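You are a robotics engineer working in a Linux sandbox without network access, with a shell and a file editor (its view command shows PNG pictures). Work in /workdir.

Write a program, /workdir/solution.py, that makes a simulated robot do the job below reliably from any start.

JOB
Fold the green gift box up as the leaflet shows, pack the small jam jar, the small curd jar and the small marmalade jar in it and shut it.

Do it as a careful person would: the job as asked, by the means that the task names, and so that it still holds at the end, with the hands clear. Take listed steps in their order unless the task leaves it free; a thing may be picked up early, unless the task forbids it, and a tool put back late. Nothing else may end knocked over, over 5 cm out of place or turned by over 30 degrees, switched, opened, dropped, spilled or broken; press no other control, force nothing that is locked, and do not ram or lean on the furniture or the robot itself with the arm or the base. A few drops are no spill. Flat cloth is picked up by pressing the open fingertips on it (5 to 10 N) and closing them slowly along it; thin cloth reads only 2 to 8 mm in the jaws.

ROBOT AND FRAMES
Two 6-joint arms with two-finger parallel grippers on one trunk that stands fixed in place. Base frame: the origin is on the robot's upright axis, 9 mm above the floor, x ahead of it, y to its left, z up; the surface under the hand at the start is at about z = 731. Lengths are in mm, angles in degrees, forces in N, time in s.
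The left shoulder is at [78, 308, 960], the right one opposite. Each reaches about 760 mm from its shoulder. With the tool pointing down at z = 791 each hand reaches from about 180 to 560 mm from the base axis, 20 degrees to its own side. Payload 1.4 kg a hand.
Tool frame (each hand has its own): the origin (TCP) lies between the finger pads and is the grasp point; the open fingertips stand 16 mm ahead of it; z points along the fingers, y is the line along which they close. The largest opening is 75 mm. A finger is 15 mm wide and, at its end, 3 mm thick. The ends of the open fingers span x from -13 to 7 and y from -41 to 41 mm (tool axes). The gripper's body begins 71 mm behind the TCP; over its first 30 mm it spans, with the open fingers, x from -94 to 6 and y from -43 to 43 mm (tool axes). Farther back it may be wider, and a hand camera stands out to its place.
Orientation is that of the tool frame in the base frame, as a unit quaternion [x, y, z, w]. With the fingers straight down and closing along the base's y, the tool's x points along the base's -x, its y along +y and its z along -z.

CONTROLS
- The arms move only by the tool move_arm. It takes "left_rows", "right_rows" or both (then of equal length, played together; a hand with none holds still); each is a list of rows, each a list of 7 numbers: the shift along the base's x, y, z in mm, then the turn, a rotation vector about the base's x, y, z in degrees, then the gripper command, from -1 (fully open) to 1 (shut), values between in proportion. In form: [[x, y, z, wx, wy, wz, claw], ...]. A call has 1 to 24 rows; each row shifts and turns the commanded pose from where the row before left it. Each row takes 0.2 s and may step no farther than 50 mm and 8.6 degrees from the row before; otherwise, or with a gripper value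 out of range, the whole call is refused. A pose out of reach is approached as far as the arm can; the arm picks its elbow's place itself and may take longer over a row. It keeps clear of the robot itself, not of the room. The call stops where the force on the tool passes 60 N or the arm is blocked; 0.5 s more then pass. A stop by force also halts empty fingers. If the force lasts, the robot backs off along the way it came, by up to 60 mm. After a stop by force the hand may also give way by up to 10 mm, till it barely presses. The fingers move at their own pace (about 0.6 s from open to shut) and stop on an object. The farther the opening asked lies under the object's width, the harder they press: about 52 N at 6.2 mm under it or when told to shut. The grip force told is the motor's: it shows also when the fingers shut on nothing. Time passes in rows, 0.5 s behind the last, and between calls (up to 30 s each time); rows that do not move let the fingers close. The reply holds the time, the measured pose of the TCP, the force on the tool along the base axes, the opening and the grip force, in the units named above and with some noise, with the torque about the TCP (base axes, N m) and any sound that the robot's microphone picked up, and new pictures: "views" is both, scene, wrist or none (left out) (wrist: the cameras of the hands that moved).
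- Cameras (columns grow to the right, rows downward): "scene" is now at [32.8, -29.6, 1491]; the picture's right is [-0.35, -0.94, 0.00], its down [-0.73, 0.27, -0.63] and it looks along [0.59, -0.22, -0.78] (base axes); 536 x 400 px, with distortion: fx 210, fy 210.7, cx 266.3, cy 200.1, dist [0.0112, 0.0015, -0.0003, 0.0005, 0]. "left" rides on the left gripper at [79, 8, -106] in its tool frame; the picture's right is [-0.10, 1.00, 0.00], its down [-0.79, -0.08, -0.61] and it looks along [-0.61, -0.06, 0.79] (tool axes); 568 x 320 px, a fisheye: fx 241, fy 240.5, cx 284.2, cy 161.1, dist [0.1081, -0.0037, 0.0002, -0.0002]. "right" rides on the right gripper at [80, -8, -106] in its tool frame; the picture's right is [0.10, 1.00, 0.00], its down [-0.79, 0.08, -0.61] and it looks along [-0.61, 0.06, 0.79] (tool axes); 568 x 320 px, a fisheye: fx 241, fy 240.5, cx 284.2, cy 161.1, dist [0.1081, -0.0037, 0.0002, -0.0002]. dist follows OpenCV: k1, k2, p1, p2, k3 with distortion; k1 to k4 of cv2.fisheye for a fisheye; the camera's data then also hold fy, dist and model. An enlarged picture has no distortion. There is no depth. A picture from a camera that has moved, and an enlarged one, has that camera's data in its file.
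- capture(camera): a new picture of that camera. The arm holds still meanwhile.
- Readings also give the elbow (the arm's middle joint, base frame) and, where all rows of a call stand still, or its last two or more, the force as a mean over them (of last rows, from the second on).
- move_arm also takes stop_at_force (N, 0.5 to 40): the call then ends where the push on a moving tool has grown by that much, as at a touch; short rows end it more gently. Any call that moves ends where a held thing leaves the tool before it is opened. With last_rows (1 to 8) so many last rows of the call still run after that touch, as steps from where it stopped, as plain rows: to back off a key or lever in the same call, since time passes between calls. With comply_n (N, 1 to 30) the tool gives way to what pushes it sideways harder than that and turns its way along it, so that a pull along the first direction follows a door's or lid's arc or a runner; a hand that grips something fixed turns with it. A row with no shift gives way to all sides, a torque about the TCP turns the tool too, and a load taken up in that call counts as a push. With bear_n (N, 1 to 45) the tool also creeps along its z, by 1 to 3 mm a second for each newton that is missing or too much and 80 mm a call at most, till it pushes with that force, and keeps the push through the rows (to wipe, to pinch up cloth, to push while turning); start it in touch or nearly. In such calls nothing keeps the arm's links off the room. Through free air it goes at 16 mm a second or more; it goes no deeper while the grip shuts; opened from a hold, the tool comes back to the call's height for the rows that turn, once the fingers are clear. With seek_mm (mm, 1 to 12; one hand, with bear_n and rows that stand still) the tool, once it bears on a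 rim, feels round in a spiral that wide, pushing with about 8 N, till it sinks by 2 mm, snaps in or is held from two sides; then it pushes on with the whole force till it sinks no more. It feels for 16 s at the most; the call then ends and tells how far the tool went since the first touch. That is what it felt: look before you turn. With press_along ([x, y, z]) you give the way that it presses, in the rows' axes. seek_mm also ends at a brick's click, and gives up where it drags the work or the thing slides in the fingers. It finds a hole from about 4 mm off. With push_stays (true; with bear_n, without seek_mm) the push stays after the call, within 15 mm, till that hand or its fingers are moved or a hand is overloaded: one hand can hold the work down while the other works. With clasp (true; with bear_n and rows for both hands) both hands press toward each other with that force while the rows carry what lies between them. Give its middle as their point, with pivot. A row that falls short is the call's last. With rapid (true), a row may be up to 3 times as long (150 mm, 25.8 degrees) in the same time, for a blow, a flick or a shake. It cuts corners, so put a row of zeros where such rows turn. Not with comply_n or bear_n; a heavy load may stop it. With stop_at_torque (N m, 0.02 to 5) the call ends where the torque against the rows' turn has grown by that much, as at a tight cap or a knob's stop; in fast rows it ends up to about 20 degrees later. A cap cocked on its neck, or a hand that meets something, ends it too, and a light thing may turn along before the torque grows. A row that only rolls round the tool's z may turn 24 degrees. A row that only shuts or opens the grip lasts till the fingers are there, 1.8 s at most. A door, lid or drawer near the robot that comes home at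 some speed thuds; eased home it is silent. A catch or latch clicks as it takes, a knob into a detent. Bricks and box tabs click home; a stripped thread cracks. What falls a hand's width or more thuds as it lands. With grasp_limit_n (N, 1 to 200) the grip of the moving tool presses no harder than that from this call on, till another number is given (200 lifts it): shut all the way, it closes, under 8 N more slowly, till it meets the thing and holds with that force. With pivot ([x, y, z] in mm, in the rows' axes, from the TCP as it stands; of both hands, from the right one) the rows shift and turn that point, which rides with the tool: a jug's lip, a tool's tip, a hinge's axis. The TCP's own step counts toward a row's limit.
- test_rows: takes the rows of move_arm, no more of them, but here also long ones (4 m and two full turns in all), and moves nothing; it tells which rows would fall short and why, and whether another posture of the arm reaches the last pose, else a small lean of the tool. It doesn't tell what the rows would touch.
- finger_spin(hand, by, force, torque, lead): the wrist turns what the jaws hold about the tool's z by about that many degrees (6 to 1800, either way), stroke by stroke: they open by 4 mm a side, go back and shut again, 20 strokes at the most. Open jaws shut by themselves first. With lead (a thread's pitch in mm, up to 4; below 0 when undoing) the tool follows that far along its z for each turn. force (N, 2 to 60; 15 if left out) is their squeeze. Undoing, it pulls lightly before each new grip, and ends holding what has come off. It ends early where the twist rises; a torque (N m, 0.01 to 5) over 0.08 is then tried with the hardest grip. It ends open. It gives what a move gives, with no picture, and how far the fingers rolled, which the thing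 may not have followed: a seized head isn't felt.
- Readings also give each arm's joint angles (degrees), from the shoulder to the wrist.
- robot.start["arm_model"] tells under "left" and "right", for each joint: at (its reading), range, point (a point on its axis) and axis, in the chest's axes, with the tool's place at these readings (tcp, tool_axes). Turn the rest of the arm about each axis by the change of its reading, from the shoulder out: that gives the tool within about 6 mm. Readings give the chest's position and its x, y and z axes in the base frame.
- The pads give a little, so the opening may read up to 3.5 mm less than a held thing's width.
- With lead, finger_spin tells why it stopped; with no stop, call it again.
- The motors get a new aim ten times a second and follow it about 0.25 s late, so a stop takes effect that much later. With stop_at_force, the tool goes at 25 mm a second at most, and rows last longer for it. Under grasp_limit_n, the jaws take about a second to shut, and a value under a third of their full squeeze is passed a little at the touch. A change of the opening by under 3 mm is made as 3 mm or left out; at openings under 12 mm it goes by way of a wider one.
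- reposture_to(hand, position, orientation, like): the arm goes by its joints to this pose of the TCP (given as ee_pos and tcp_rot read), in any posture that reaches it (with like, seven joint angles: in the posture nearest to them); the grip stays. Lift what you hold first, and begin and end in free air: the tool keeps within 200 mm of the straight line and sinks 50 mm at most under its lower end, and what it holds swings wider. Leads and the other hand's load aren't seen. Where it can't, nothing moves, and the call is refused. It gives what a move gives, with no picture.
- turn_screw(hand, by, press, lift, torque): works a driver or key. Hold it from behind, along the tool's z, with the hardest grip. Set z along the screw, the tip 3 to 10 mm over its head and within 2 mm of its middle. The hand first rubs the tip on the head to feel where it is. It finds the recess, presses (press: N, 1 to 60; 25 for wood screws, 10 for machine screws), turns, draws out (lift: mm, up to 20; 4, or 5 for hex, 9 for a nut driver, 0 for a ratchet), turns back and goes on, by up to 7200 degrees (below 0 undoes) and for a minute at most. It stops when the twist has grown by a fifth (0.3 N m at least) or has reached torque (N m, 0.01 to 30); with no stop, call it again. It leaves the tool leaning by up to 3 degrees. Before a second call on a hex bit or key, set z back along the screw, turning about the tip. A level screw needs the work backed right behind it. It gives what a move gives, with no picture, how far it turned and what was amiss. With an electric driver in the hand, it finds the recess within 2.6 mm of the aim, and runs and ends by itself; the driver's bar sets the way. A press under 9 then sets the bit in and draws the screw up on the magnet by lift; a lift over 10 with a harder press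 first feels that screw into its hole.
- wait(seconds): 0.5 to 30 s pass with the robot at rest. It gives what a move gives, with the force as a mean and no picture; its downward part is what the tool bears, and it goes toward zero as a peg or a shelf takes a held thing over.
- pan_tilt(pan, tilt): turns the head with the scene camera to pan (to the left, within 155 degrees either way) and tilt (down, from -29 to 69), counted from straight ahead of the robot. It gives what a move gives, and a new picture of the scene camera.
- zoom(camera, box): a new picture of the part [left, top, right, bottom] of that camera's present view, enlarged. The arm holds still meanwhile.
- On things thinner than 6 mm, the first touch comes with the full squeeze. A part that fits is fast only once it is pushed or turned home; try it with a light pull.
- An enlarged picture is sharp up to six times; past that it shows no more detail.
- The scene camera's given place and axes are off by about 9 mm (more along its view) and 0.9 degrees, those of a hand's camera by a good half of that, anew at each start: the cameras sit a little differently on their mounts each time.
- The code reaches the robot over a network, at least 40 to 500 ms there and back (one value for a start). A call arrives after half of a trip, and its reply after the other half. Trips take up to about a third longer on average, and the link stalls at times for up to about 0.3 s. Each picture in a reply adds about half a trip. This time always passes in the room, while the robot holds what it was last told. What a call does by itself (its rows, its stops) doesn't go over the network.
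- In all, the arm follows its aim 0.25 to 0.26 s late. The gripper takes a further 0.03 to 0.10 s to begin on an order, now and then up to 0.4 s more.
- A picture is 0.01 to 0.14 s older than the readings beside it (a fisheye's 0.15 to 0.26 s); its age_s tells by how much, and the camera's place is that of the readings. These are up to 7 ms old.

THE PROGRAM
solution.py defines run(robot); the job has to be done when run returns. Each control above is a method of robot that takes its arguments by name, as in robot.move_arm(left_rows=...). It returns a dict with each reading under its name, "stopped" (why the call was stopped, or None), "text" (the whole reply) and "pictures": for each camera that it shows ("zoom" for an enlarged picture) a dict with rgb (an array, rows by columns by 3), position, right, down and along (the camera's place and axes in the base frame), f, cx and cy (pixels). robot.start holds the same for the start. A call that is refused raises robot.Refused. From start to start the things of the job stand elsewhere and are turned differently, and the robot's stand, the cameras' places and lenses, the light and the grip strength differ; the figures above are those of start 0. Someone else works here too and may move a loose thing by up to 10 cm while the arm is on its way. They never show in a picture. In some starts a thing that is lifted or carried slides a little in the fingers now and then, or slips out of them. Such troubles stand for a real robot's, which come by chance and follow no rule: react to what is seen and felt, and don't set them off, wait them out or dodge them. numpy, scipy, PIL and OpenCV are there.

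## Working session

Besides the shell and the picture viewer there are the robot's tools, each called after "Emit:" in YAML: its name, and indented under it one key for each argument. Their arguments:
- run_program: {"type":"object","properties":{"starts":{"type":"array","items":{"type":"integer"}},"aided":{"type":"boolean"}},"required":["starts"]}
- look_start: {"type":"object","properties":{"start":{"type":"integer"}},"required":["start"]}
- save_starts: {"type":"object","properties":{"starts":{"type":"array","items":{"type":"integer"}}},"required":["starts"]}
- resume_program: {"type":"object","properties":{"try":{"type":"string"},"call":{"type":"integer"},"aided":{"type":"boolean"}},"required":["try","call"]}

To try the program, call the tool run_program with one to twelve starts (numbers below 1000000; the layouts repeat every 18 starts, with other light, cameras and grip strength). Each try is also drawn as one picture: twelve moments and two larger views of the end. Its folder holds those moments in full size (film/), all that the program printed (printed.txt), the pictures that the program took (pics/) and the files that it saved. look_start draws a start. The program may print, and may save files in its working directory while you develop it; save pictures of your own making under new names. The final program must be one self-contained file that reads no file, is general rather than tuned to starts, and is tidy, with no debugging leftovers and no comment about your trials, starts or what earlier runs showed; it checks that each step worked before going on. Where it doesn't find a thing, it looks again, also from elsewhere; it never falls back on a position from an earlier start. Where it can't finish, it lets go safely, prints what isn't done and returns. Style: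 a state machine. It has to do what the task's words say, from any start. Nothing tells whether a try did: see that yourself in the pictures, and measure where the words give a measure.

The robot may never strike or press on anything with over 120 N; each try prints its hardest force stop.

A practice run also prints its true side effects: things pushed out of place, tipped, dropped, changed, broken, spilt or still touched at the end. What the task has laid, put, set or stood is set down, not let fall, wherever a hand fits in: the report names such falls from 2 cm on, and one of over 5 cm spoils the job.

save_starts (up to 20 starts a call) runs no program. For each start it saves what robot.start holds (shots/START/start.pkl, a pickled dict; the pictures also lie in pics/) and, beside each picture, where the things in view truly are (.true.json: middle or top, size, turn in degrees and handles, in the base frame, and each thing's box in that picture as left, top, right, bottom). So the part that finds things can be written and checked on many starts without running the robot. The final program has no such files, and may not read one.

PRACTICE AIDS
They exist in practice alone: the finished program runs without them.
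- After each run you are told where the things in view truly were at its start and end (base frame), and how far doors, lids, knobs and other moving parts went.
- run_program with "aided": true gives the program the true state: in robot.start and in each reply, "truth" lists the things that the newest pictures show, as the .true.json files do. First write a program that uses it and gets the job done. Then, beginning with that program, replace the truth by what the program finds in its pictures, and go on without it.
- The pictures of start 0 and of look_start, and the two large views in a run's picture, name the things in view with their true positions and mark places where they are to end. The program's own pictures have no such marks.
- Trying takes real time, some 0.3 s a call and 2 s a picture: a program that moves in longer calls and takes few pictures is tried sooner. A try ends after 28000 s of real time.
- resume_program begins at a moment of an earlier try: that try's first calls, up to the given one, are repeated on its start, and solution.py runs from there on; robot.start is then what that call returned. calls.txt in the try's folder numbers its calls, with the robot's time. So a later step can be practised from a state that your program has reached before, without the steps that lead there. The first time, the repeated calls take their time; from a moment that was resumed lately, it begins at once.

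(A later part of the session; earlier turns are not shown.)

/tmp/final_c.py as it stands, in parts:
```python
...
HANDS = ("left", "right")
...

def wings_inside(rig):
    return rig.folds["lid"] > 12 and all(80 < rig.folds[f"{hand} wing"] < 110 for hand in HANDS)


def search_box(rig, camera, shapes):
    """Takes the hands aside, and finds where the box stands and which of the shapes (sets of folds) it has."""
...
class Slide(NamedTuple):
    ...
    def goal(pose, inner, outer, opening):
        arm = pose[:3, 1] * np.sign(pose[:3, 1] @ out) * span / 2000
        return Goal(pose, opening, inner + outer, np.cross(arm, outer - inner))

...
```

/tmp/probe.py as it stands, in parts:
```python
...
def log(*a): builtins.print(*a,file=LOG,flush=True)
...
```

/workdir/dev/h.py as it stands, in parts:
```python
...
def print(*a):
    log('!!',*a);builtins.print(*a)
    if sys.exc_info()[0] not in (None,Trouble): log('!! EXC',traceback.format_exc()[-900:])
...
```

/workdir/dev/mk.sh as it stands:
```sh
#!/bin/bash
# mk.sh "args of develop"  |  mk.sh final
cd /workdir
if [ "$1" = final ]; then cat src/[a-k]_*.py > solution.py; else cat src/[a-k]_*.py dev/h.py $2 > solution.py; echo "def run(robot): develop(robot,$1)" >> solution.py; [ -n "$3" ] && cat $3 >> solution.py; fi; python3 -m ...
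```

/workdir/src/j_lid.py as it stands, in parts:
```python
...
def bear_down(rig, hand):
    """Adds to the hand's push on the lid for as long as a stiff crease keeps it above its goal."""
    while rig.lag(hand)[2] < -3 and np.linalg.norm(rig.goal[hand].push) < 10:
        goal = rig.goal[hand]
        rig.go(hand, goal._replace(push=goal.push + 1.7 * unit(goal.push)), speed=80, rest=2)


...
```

View /workdir/runs/194_start149/film.png

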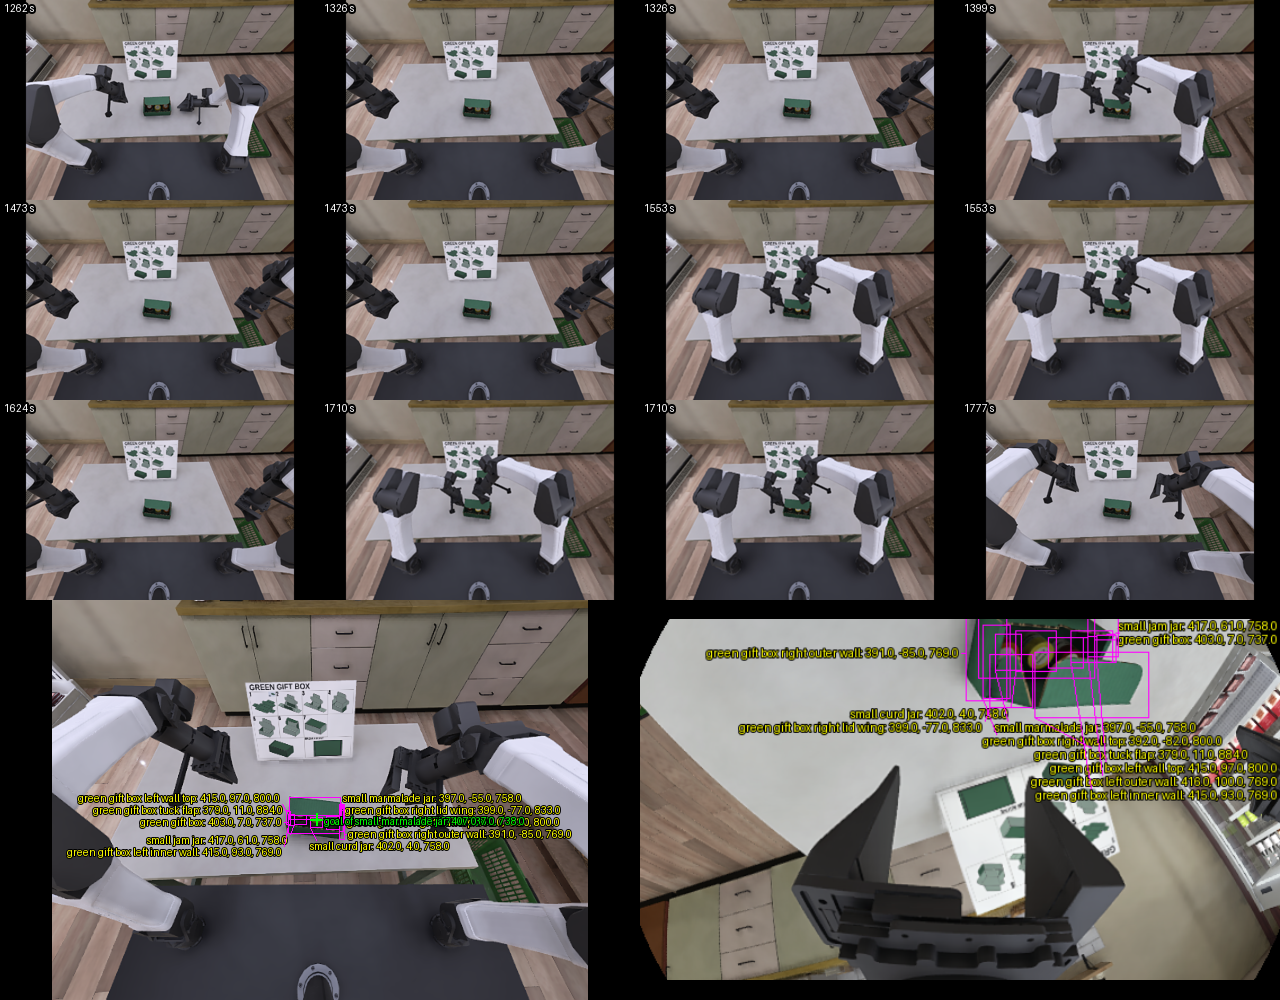

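```bash
cd /workdir && awk '/^STATE 509/,/^STATE 627/' runs/192_start149/log.txt | grep -v "m release" | cut -c1-170; grep -n "JAR_RADIUS\|JAR_HEIGHT" src/*.py | head -3
```

```text
STATE 509 WINGS box 415 -16 -84 rt=94 rfe=89 ro=90 ri=86 lt=93 lfe=89 rbe=89 jam[417, 36, 758] cur[411, -16, 758] mar[425, -70, 758]
   510 m fold_wings L[-190  -16  139] lag[0 1 1] F[ 1  0 -1] w53.4 R[191 -15 139] lag[-1  0  1] F[-1  0 -1] w53.4
   511 m fold_wings L[-158   85  148] lag[ 1  0 -1] F[0 0 0] w56.4 R[156  82 149] lag[ 1  2 -1] F[0 0 0] w56.4
  512 look fold_wings l #85 134/148 err[-7.5  0.2] -0.6 lid=-36
  513 look fold_wings r #86 169/183 err[-7.4  0. ] -0.6 lid=-36
   514 m fold_wings L[-101   76  121] lag[-1  1 -2] F[-1  0 -1] w2.0 R[101  76 120] lag[ 1  1 -1] F[ 1  0 -1] w2.0
   516 m fold_wings L[-95  69 121] lag[0 3 2] F[-1  0 -2] w2.0 R[ 84  64 122] lag[0 4 3] F[ 0  0 -1] w2.0
   517 m fold_wings L[-135   46  181] lag[0 0 0] F[-1  0  1] w36.0 R[136  45 182] lag[-1  1  0] F[0 0 1] w36.0
  518 look fold_wings l #87 154/174 err[-6.6 -0.5] -1.0 lid=-39/-39 lw=53/53
  519 look fold_wings r #88 190/211 err[-7.7 -0.6] -0.9 lid=-39/-39 rw=54/54
STATE 519 FLAP box 414 -16 -83 lw=53 rw=54 rt=94 lt=93 flap=10 lbe=89 rbe=89 ro=90 lo=90 lid=-39 ri=86
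   520 m fold_flap L[-192  -13  142] lag[ 2 -2 -2] F[ 0  0 -1] w36.0 R[192 -17 140] lag[-2  2  0] F[0 1 0] w36.0
   521 m press L[-85 -14  80] lag[-2  0  0] F[ 0  0 -1] w0.0
  522 look press l #89 159/176 err[-8.2 -0.7] -1.0
   523 m press L[-88 -17  65] lag[1 3 1] F[ 2  0 -4] w0.0
   524 m press L[-92 -17  62] lag[5 3 4] F[  2   0 -19] w0.0
   525 m fold_flap R[ 80 123 208] lag[ 0  1 -1] F[-1  0 -1] w51.2
  526 look fold_flap r #90 249/272 err[-12.    1.5] 0.2 lid=-40/-39 flap=14/10
   527 m fold_flap R[ 40  53 201] lag[ 0 -5 -5] F[ 0 -1 -1] w2.0
   528 m fold_flap R[ 39 109 129] lag[ 1  2 -4] F[-1  3 -1] w2.0
   529 m fold_flap R[ 67  -3 230] lag[0 2 1] F[0 0 1] w36.0
   530 m lift_off L[-89 -13  83] lag[-2  0 -1] F[-2  0  1] w0.0
   531 m lift_off L[-89 -14 122] lag[-2  1  0] F[-2  0  2] w0.0
   532 m fold_flap L[-191  -14  140] lag[ 1 -1  0] F[0 0 1] w0.0 R[190 -15 141] lag[ 0  0 -1] F[0 0 0] w36.0
  533 look fold_flap r #91 263/292 err[-8.5  0.7] -0.5 lid=-9 flap=65
STATE 533 LID box 416 -19 -84 rw=54 lw=53 rt=94 lt=93 ro=90 rfe=89 lo=90 ri=86 lfe=89 li=86 rbe=90
   534 m lower_lid L[-191  -15  139] lag[1 0 1] F[0 0 1] w0.0 R[191 -15 140] lag[-1  0  0] F[0 0 0] w36.0
   535 m press L[-87  -5  78] lag[-1  1  2] F[0 0 0] w0.0
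  536 look press l #92 265/274 err[-7.9 -1.3] -0.4
   537 m press L[-88  -2  65] lag[ 0 -2  1] F[ 1  0 -2] w0.0
   538 m press L[-93  -3  60] lag[ 5 -1  6] F[  1  -1 -25] w0.0
   539 m clamp_wing R[165  54 129] lag[ 0  0 -1] F[0 0 0] w45.1
  540 look clamp_wing r #94 162/180 err[-9.1 -0.1] -0.4 lid=-10/-11 rw=54/54
   541 m clamp_wing R[ 56  48 124] lag[-4 -8  3] F[-3 -2 -2] w25.5
   542 m unclamp_wing R[190 -15 139] lag[0 0 1] F[0 0 0] w45.6
  543 look unclamp_wing r #95 256/290 err[-7.9  2. ] 1.0 lid=-10/-11 rw=73/72
   544 m lift_off L[-94 -13  80] lag[-2  0  0] F[-2  0  1] w0.0
   545 m lift_off L[-94 -14 120] lag[-1  0 -1] F[-1  0  1] w0.0
   546 m lead_wings_in L[-190  -14  139] lag[ 0 -1  1] F[-1  0  1] w0.0
   547 m pinch_front R[ 44 -52  85] lag[1 1 0] F[-1  0 -2] w36.6
  548 look pinch_front r #96 159/182 err[-9.   1.4] -0.2 front=90/90
   549 m pinch_front R[ 44 -52  40] lag[1 1 0] F[-1  0 -2] w36.6
   550 m pinch_front R[ 45 -52  39] lag[0 1 0] F[-1  0 -2] w2.6
   551 m hold_front R[ 47 -57  35] lag[-2  5  4] F[  1   0 -12] w2.6
   552 m clamp_wing L[-164   57  126] lag[0 0 2] F[0 1 0] w46.1
  553 look clamp_wing l #97 135/150 err[-7.2  1.7] -0.2 lid=-11/-11 lw=53/53
   554 m clamp_wing L[-52  42 122] lag[ 0 -2  6] F[ 1  0 -1] w24.8
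   555 m let_go R[ 49 -58  36] lag[-1  2 -1] F[-1  1 -2] w30.4
   556 m let_go R[ 72 -55 124] lag[ 0  0 -1] F[0 0 1] w30.4
   558 m clamp_wing R[166  44 128] lag[-1  0 -1] F[-1  1  0] w45.6
  559 look clamp_wing r #98 160/174 err[-6.7  2.7] -0.3 lid=-4/-3 rw=72/72
   560 m clamp_wing R[ 52  42 122] lag[ 0 -2  5] F[-1 -1 -1] w25.2
  561 look lead_wings_in r #99 151/171 err[-8.9  3.6] -0.3 lid=-7/-7 rw=148/136
   562 m lead_wings_in L[-52  -6  82] lag[0 0 7] F[ 0 -1 -1] w24.8 R[53 -7 83] lag[-1  1  7] F[-1 -1 -2] w25.3
   563 m unclamp_wing L[-190  -11  142] lag[ 0 -4 -2] F[0 0 0] w45.6
  564 look unclamp_wing l #100 149/174 err[-8.7 -2.6] -0.1 lid=36/36 lw=88/90 rw=148/137
!! Trying to lower the lid with its wings inside: the lid panel stands at 36 degrees.
STATE 572 RECOVER box 381 -29 -101 rw=81 rt=94 flap=64 lid=13 ro=90 ri=86 rbe=90 rfe=90 lw=90 back=91 front=91
   573 m search_box L[-438 -183  238] lag[-1  0  2] F[0 0 1] w59.5 R[436 -90 239] lag[0 0 1] F[0 0 2] w75.0
  575 look search_box s #101 379/399 err[-5.6 -0.4] -0.4 lid=14 lw=90/90 rw=81/81
   576 m look_at_lid L[-189  -16  136] lag[-1  1  4] F[0 0 0] w59.5 R[191 -15 141] lag[-1  0 -1] F[-1  0 -1] w75.0
   577 m look_at_lid L[-151  -25   41] lag[ 1  0 -1] F[1 0 0] w74.5
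  578 look look_at_lid l #107 209/229 err[-6.3  0.5] -0.3 lid=12/13 flap=64
   579 m look_at_lid L[-191  -12  143] lag[ 1 -3 -3] F[0 0 0] w74.5
STATE 579 TURN box 381 -29 -101 rw=81 lw=90 rt=94 lt=93 ro=90 lo=90 ri=86 li=86 flap=64 lid=13 front=91
   580 m drag_box L[-436 -214  241] lag[ 1  1 -1] F[0 0 2] w74.5
   581 m drag_box R[ 30  19 241] lag[ 0  1 -1] F[ 0  0 -1] w75.0
   582 m pinch_front R[ 30 -53  83] lag[0 1 2] F[ 0  0 -1] w36.0
  583 look pinch_front r #113 188/209 err[-9.1 -1.7] -0.4 front=90/91 flap=64/72
   584 m pinch_front R[ 29 -52  39] lag[1 1 1] F[ 0  0 -1] w36.0
   585 m pinch_front R[ 30 -51  38] lag[0 0 1] F[ 0  0 -1] w2.6
   586 m drag_box R[  6 -33  42] lag[-6  6  5] F[0 0 1] w2.6
   587 m drag_box R[  2 -30  43] lag[-2  3  4] F[0 0 2] w2.6
   588 m drag_box R[  1 -29  44] lag[-1  2  3] F[0 0 3] w2.6
   589 m let_go R[ 29 -52  44] lag[ 2 -3  0] F[0 0 2] w30.4
   590 m let_go R[ 51 -54 136] lag[-1 -1 -1] F[0 0 1] w30.4
  591 look turn_box r #115 189/202 err[-7.8 -0.4] -1.1 front=90/89 back=89/90 lid=8/6
STATE 591 LID box 426 3 -89 rw=81 flap=65 rt=94 lid=6 front=89 ri=86 ro=90 lw=90 back=90 lt=93 lfe=89
   592 m lower_lid L[-188  -17  140] lag[-2  2  0] F[ 1  0 -1] w74.5 R[189 -16 140] lag[1 1 0] F[0 0 1] w30.4
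   593 m pinch_front R[ 44 -52  86] lag[ 1  0 -1] F[-1  0 -2] w36.6
  594 look pinch_front r #116 158/171 err[-8.3  1.7] -0.4 front=90/89
   595 m pinch_front R[ 44 -51  39] lag[ 1 -1  1] F[ 0  0 -1] w36.6
   596 m pinch_front R[ 44 -51  39] lag[ 1 -1  1] F[ 0  0 -1] w2.6
   597 m hold_front R[ 47 -58  35] lag[-2  6  4] F[  1   0 -12] w2.4
   598 m clamp_wing L[-164   37  127] lag[ 0 -2 -1] F[0 0 1] w47.4
  599 look clamp_wing l #118 105/107 err[-6.   2.5] -0.3 lid=4/4 lw=90/90
   600 m clamp_wing L[-51  37 122] lag[-1  3  5] F[ 2  1 -1] w25.3
   601 m let_go R[ 45 -56  38] lag[ 2 -1 -3] F[ 0  0 -2] w30.4
   602 m let_go R[ 70 -56 123] lag[0 0 0] F[1 0 2] w30.4
   604 m clamp_wing R[165  45 128] lag[-1 -2 -1] F[0 0 0] w45.4
  605 look clamp_wing r #119 142/161 err[-6.4  2.5] -0.3 lid=2/4 rw=80/80
   606 m clamp_wing R[ 52  41 125] lag[0 0 2] F[-2  0 -2] w24.7
  607 look lead_wings_in r #120 134/153 err[-7.   2.5] 0.2 lid=4/5 rw=148/140
   608 m lead_wings_in L[-51  -7  82] lag[-1  1  8] F[-1 -1  0] w25.3 R[51 -7 82] lag[1 1 7] F[ 0 -1 -1] w24.8
   609 m unclamp_wing L[-190  -11  143] lag[ 0 -4 -3] F[0 0 0] w45.7
  610 look unclamp_wing l #121 117/163 err[-7.8 -1.7] -0.6 lid=51/51 lw=86/90 rw=148/141
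   611 m press L[-88  -6  80] lag[0 2 0] F[ 0  0 -1] w0.0
  612 look press l #123 158/209 err[-6.6 -1.5] -0.4 rw=148/140
   613 m press L[-89  -6  66] lag[1 2 0] F[ 2  0 -4] w0.0
   614 m press L[-94  -8  60] lag[6 4 6] F[  1   0 -26] w0.0
   615 m lower_lid R[ 72 -12  80] lag[  4 -13 -14] F[-2  0 -9] w70.6
   616 m lower_lid R[189 -15 140] lag[1 0 0] F[0 0 0] w70.2
  617 look lower_lid r #124 225/266 err[-7.8  2.9] 0.1 lid=26/25 flap=64/64 rw=86/83
   618 m lift_off L[-88  -7  83] lag[-1  0 -3] F[0 0 0] w0.0
   619 m lift_off L[-87  -7 122] lag[-2 -1 -2] F[-1  0  1] w0.0
!! Trying to lower the lid with its wings inside: the lid panel stands at 26 degrees.
STATE 627 RECOVER box 420 12 -87 flap=64 lw=90 lt=94 lid=25 rw=83 lo=90 li=85 lfe=90 rt=94 front=90 back=91
src/d_table.py:9:JAR_RADIUS, JAR_HEIGHT, LABEL_RADIUS = 21.5, 40.0, 14.5
src/d_table.py:134:    ring = [(JAR_RADIUS * cos(angle), JAR_RADIUS * sin(angle)) for angle in range(0, 360, 15)]
src/d_table.py:135:    rims = np.concatenate([at_height(ring, z) for z in (-JAR_HEIGHT / 2, JAR_HEIGHT / 2)])
```

```bash
cd /workdir && python3 - <<'E'
import glob,re,os
for f in sorted(glob.glob('runs/1[3-9]*_start*/log.txt')):
    L=open(f).read().split('\n')
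    for i,l in enumerate(L):
        m=re.search(r'look unclamp_wing l .*? lid=(\d+)',l)
        if m and int(m[1])<45:
            nxt=[x.strip()[:110] for x in L[i+1:i+14] if x.startswith('!!') or 'look lower_lid' in x or x.startswith('STATE')][:2]
            print(f.split('/')[1],l[l.index('lid='):],'=>',nxt)
E
grep -h "lower the lid" runs/18[0-9]_start*/printed.txt | sort | uniq -c
```

```text
131_start63 lid=40/42 lw=86/89 rw=148/140 => ["!! Trying to lower the lid with its wings inside: the box doesn't look as it should."]
133_start63 lid=42/43 lw=86/89 rw=148/140 => ['482 look lower_lid r #10 152/190 err[5.2 3.1] 0.1 lid=37/40 flap=69/68 rw=88/88', 'STATE 484 TUCK box 400 10 -92 lw=89 lt=94 flap=68 lo=90 li=85 lfe=89 lid=39 rw=88 rt=94 front=90 back=91']
140_start59 lid=44/45 lw=85/86 lt=92/27 li=88/68 => ["!! Trying to lower the lid with its wings inside: the box doesn't look as it should."]
140_start77 lid=40/41 lw=86/88 lt=92/34 li=88/68 => ["!! Trying to lower the lid with its wings inside: the box doesn't look as it should."]
140_start91 lid=40/25 lw=85/43 rw=148/169 => ["!! Trying to lower the lid with its wings inside: the left hand didn't land on the box."]
143_start101 lid=36/36 lw=88/89 => ['576 look lower_lid r #120 128/182 err[-12.8  -4.9] -0.5 lid=20/20 flap=68/68 rw=88/86', '!! Trying to lower the lid with its wings inside: the lid panel stands at 20 degrees.']
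143_start76 lid=39/38 lw=87/88 => ['566 look lower_lid r #113 203/236 err[-9.7 -0. ] 0.3 lid=27/28 flap=69/68 rw=88/86', '!! Trying to lower the lid with its wings inside: the lid panel stands at 27 degrees.']
144_start101 lid=35/34 lw=90/91 => []
146_start101 lid=36/36 lw=89/90 => ["!! Trying to lower the lid with its wings inside: the box doesn't look as it should."]
146_start101 lid=44/45 lw=89/90 rw=148/138 => ['810 look lower_lid r #196 183/220 err[-7.7  1.5] -1.1 lid=42/44 flap=59/58 rw=88/88', 'STATE 812 SQUARE box 435 13 -90 lw=90 lt=94 lo=90 li=85 lfe=89 flap=58 lid=44 rw=88 rt=94 front=90 back=91']
146_start76 lid=40/38 lw=88/88 => ["!! Trying to lower the lid with its wings inside: the box doesn't look as it should."]
146_start95 lid=40/40 lw=88/90 rw=148/136 => ["!! Trying to lower the lid with its wings inside: the box doesn't look as it should."]
151_start95 lid=31/32 lw=89/91 rw=148/130 => []
153_start95 lid=39/40 lw=85/90 rw=148/136 => ["!! Trying to lower the lid with its wings inside: the box doesn't look as it should."]
154_start95 lid=43/44 lw=85/89 rw=148/137 => []
155_start95 lid=33/34 lw=88/91 rw=148/132 => []
156_start95 lid=43/44 lw=87/89 rw=148/141 => ['539 look lower_lid r #16 155/190 err[-2.8 -0.3] -0.9 lid=36/39 flap=68/67 rw=88/88', 'STATE 541 SQUARE box 380 -4 -105 lw=89 lt=95 flap=67 lo=90 li=85 lid=39 lfe=90 rw=88 rt=94 front=90 back=91']
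161_start101 lid=36/37 lw=87/88 => ['!! Trying to lower the lid with its wings inside: the lid panel stands at 36 degrees.', 'STATE 650 RECOVER box 365 -40 -103 rw=87 flap=65 rt=94 lid=9 ro=90 ri=86 rbe=90 rfe=90 back=91 lw=88 front=90']
161_start122 lid=43/44 lw=85/88 => ['487 look lower_lid r #114 205/240 err[-2.6  5.2] -0.3 lid=35/37 flap=68/66 rw=88/88', 'STATE 489 SQUARE box 392 -10 -95 lw=88 lt=95 flap=66 lo=90 li=85 lfe=90 lid=36 lbe=90 rw=87 rt=94 front=90']
161_start77 lid=40/41 lw=86/89 => ['!! Trying to lower the lid with its wings inside: the lid panel stands at 40 degrees.', 'STATE 1045 RECOVER box 378 -15 -96 rw=86 rt=92 flap=63 ro=90 lid=16 ri=87 rfe=90 rbe=90 lw=88 front=90 back=91']
192_start149 lid=36/36 lw=88/90 rw=148/137 => ['!! Trying to lower the lid with its wings inside: the lid panel stands at 36 degrees.', 'STATE 572 RECOVER box 381 -29 -101 rw=81 rt=94 flap=64 lid=13 ro=90 ri=86 rbe=90 rfe=90 lw=90 back=91 front=91']
      1 Not done: lift the blank's edges off the table; raise the front wall; raise the back wall; turn the box to the front; fold the ears in; raise the side walls; roll the left side wall in; roll the right side wall in; pack the jars; fold the lid's wings; fold the tuck flap; lower the lid with its wings inside; set the box square again; tuck the flap in; press the lid home; see that the lid stays shut.
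      1 Trying to lower the lid with its wings inside: the lid panel stands at 41 degrees.
      2 Trying to lower the lid with its wings inside: the right hand can't reach its place.
      1 Trying to lower the lid with its wings inside: the right hand has missed the card.
```

```bash
cd /workdir && python3 - <<'E'
p='src/f_hands.py'
s=open(p).read()
s=s.replace('''def wings_inside(rig):
    return rig.folds["lid"] > 12 and all(80 < rig.folds[f"{hand} wing"] < 110 for hand in HANDS)
''','''def wings_inside(rig):
    """Under a lid that stands high, a splayed wing is over the side wall rather than behind it."""
    lid = rig.folds["lid"]
    return lid > 12 and all(np.interp(lid, (16, 24), (84.5, 80)) < rig.folds[f"{hand} wing"] < 110 for hand in HANDS)
''')
open(p,'w').write(s)
p='src/j_lid.py'
s=open(p).read()
s=s.replace('''    """Adds to the hand's push on the lid for as long as a stiff crease keeps it above its goal."""''','''    """Adds to the hand's push on the lid while a stiff crease or a rubbing wing keeps it above its goal."""''')
open(p,'w').write(s)
E
dev/mk.sh final && cp solution.py /tmp/final_d.py && cp solution.py old/final_d.py && diff /tmp/final_c.py solution.py | head -220; python3 -m pyflakes solution.py 2>/dev/null; awk 'length>124' solution.py | wc -l; grep -n "open(\|pickle\|truth" solution.py
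```

```text
1202c1202,1204
<     return rig.folds["lid"] > 12 and all(80 < rig.folds[f"{hand} wing"] < 110 for hand in HANDS)
---
>     """Under a lid that stands high, a splayed wing is over the side wall rather than behind it."""
>     lid = rig.folds["lid"]
>     return lid > 12 and all(np.interp(lid, (16, 24), (84.5, 80)) < rig.folds[f"{hand} wing"] < 110 for hand in HANDS)
1441d1442
< PRISING_FORCES = ((10, 2), (10, 2), (14, 7), (8, 2), (14, 2))  # the fingers' squeeze and the whole hand's shove
1442a1444,1446
> # The fingers' squeeze, the whole hand's shove, and the other hand's push against that shove.
> PRISING_FORCES = ((10, 2, 0), (10, 2, 0), (16, 8, 6), (19, 11, 8), (14, 7, 0), (8, 2, 0), (14, 2, 0))
> 
1443a1448,1450
> def pusher(tip, elevation, lean):
>     """Fingers at tip whose wrist rises from the lid's side by elevation and leans toward the robot."""
>     return pointing(tip, vec(sin(lean), cos(elevation) * cos(lean), sin(elevation) * cos(lean)), X)
1445,1449c1452,1460
< def prise_up(rig, name, edge, squeeze, shove):
<     """Bends a flat panel up: one finger presses behind its crease while the other squeezes its free edge."""
<     hand, span, gap = "right", 74, 5.5
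<     out, edge = np.sign(edge[1]) * Y, vec(*edge, 0)
<     axis = np.cross(out, Z)
---
> 
> def prise_up(rig, name, edge, squeeze, shove, brace):
>     """Bends a flat panel up: one finger presses behind its crease while the other squeezes its free edge.
> 
>     A stiff crease takes a shove that would slide the blank, unless the other hand braces it from behind.
>     """
>     out, edge, span, gap = np.sign(edge[1]) * Y, vec(*edge, 0), 74, 5.5
>     hand = "left" if brace and out[1] < 0 else "right"
>     other, axis, pin = OTHER[hand], np.cross(out, Z), pusher(edge - 195 * out + 4 * Z, 90 + 29 * out[1], 14)
1461a1473,1475
>     def bracing(force):
>         return {other: [Goal(pin, push=force * out - 28 * Z)]} if brace else {}
> 
1464c1478,1480
<     rig.travel({hand: Goal(backed(landed, 60), span), "left": aside(rig, "left")})
---
>     rig.travel({hand: Goal(backed(landed, 60), span), other: Goal(up(pin, 80), 0) if brace else aside(rig, other)})
>     if brace:
>         press(rig, other, pin, 28)
1470c1486
<     rig.go(hand, goal(tipped(0), holding, -5 * Z, 0), grasp_limit_n=squeeze, rest=2)
---
>     rig.move({hand: [goal(tipped(0), holding, -5 * Z, 0)]} | bracing(brace), grasp_limit_n=squeeze, rest=2)
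1475,1476c1491,1494
<     rig.go(hand, goal(tipped(angle), -10 * Z, 0 * Z, FULL_OPENING), rest=1)
<     rig.go(hand, tipped(angle), backed(tipped(angle), 25), backed(landed, 80), grasp_limit_n=200)
---
>     rig.move({hand: [goal(tipped(angle), -10 * Z, 0 * Z, FULL_OPENING)]} | bracing(0), rest=1)
>     rig.move({hand: [tipped(angle), backed(tipped(angle), 25), backed(landed, 80)]} | bracing(0), grasp_limit_n=200)
>     if brace:
>         lift_off(rig, other, 80)
1484c1502
<     rig, slips = job.rig, 0
---
>     rig, slips = job.rig, job.choice((0, 2, 4))
1502,1506d1519
< def pusher(tip, elevation, lean):
<     """Fingers at tip whose wrist rises from the lid's side by elevation and leans toward the robot."""
<     return pointing(tip, vec(sin(lean), cos(elevation) * cos(lean), sin(elevation) * cos(lean)), X)
< 
< 
1651c1664,1666
<         return sided(hand, Goal(hand_pose((HALF_X + 4 + gap, 0, 22), 90, (35, -15)), 0, -force * X))
---
>         goals = [sided(hand, Goal(hand_pose((HALF_X + 4 + gap, 0, 22), 90, (35, lean)), 0, -force * X))
>                  for lean in range(-15, 21, 5)]
>         return max(goals, key=lambda goal: min(comfort(hand, rig.box @ goal.pose), 0))
2308a2324,2330
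> def bear_down(rig, hand):
>     """Adds to the hand's push on the lid while a stiff crease or a rubbing wing keeps it above its goal."""
>     while rig.lag(hand)[2] < -3 and np.linalg.norm(rig.goal[hand].push) < 10:
>         goal = rig.goal[hand]
>         rig.go(hand, goal._replace(push=goal.push + 1.7 * unit(goal.push)), speed=80, rest=2)
> 
> 
2312,2316c2334
< 
<     def over_lid(lid):
<         return [(lid, 45, 140, 33, 70, 0, 0, 28), (lid, 50, 70, 9, 70, 0, 0, 28, 80)]
< 
<     if wings_inside(rig) and rig.folds["lid"] > 28:
---
>     if wings_inside(rig):
2319,2326c2337,2343
<     if wings_inside(rig):
<         way_in = over_lid(rig.folds["lid"] - 5)
<     else:
<         lead_wings_in(rig, hand, other)
<         require_fold(rig, "lid", job.choice((42, 40, 34, 30)), 75)
<         lid = np.clip(rig.folds["lid"] + 3, 38, 48)
<         lever = carry(inverse(lid_frames(lid)["lid"]), rig.pose(hand)[:3, 3])[1] - LID_Y
<         way_in = [(lid, 20, 56, 2, 38, 1, 2.2, 33, lever), (lid - 2, 45, 60, 3, 62, 0, 1.6, 30, 76)]
---
>     lead_wings_in(rig, hand, other)
>     require_fold(rig, "lid", job.choice((42, 40, 34, 30)), 75)
>     lid = np.clip(rig.folds["lid"] + 3, 38, 48)
>     lever = carry(inverse(lid_frames(lid)["lid"]), rig.pose(hand)[:3, 3])[1] - LID_Y
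>     way_in = ((lid, 20, 56, 2, 38, 1, 2.2, 33, lever), (lid - 2, 45, 60, 3, 62, 0, 1.6, 30, 76),
>               (48, 55, 48, 3, 70, 0, 1.6, 28, 88), (78, 55, 48, 3, 70, 0, job.choice((3.3, 4.5)), 22, 76))
>     way_out = ((52, 55, 56, 7, 70, 0, 0, 25, 78), (42, 50, 70, 9, 70, 0, 0, 28, 80), (42, 45, 140, 33, 70, 0, 0, 28))
2328,2331c2345,2347
<     creasing = [(48, 55, 48, 3, 70, 0, 1.6, 28, 88), (78, 55, 48, 3, 70, 0, job.choice((3.3, 4.5, 6)), 22, 76)]
<     rig.go(hand, *[lid_corner(hand, *step) for step in way_in + creasing], speed=80, rest=2)
<     rig.go(hand, *[lid_corner(hand, *step) for step in ((52, 55, 56, 7, 70, 0, 0, 25, 78), *over_lid(42)[::-1])],
<            beside(hand), speed=80)
---
>     rig.go(hand, *[lid_corner(hand, *step) for step in way_in], speed=80, rest=2)
>     bear_down(rig, hand)
>     rig.go(hand, *[lid_corner(hand, *step) for step in way_out], beside(hand), speed=80)
2336a2353,2375
> 
> 
> def crease_lid(job):
>     """A lid that still stands high is pushed down beside the holding hand, where that can't swing the box round."""
>     rig, hand, other = job.rig, "right", "left"
> 
>     def behind(lid, gap, force=0.0, x=-15, lever=88):
>         T = lid_frames(lid)["lid"]
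>         return Goal(hand_pose(carry(T, (x, LID_Y + lever, -gap)), 90, (30, -14)), 0, force * T[:3, 2])
> 
>     lid = rig.folds["lid"]
>     if lid > 28:
>         return
>     rig.travel({side: beside(side) for side in HANDS})
>     hold_end(rig, other)
>     rig.go(hand, behind(lid, 25, 0, 130, 125), behind(lid, 25, 0, -15, 125))
>     rig.go(hand, behind(lid, 15), behind(lid + 8, 3, 1), behind(55, 3, 2), behind(78, 3, 3.3), speed=60, rest=2)
>     bear_down(rig, hand)
>     rig.go(hand, behind(55, 6), behind(35, 10), behind(30, 25, 0, 130, 110), beside(hand), speed=80)
>     rig.folds["lid"] = 38
>     rig.expect_box(8, 4)
>     rig.look(hand, "lid", "flap", doubt=6)
>     lift_off(rig, other, 60)
2472a2512
>     CREASE = "crease the lid so that it stays low"
2511a2552
>     State.CREASE: Step(crease_lid, (State.TURN, State.LID), LID_PLACES[:1]),
2513c2554
<     State.TUCK: Step(tuck_flap, (State.LID, State.SQUARE), LID_PLACES),
---
>     State.TUCK: Step(tuck_flap, (State.LID, State.CREASE, State.SQUARE), LID_PLACES),
2
```

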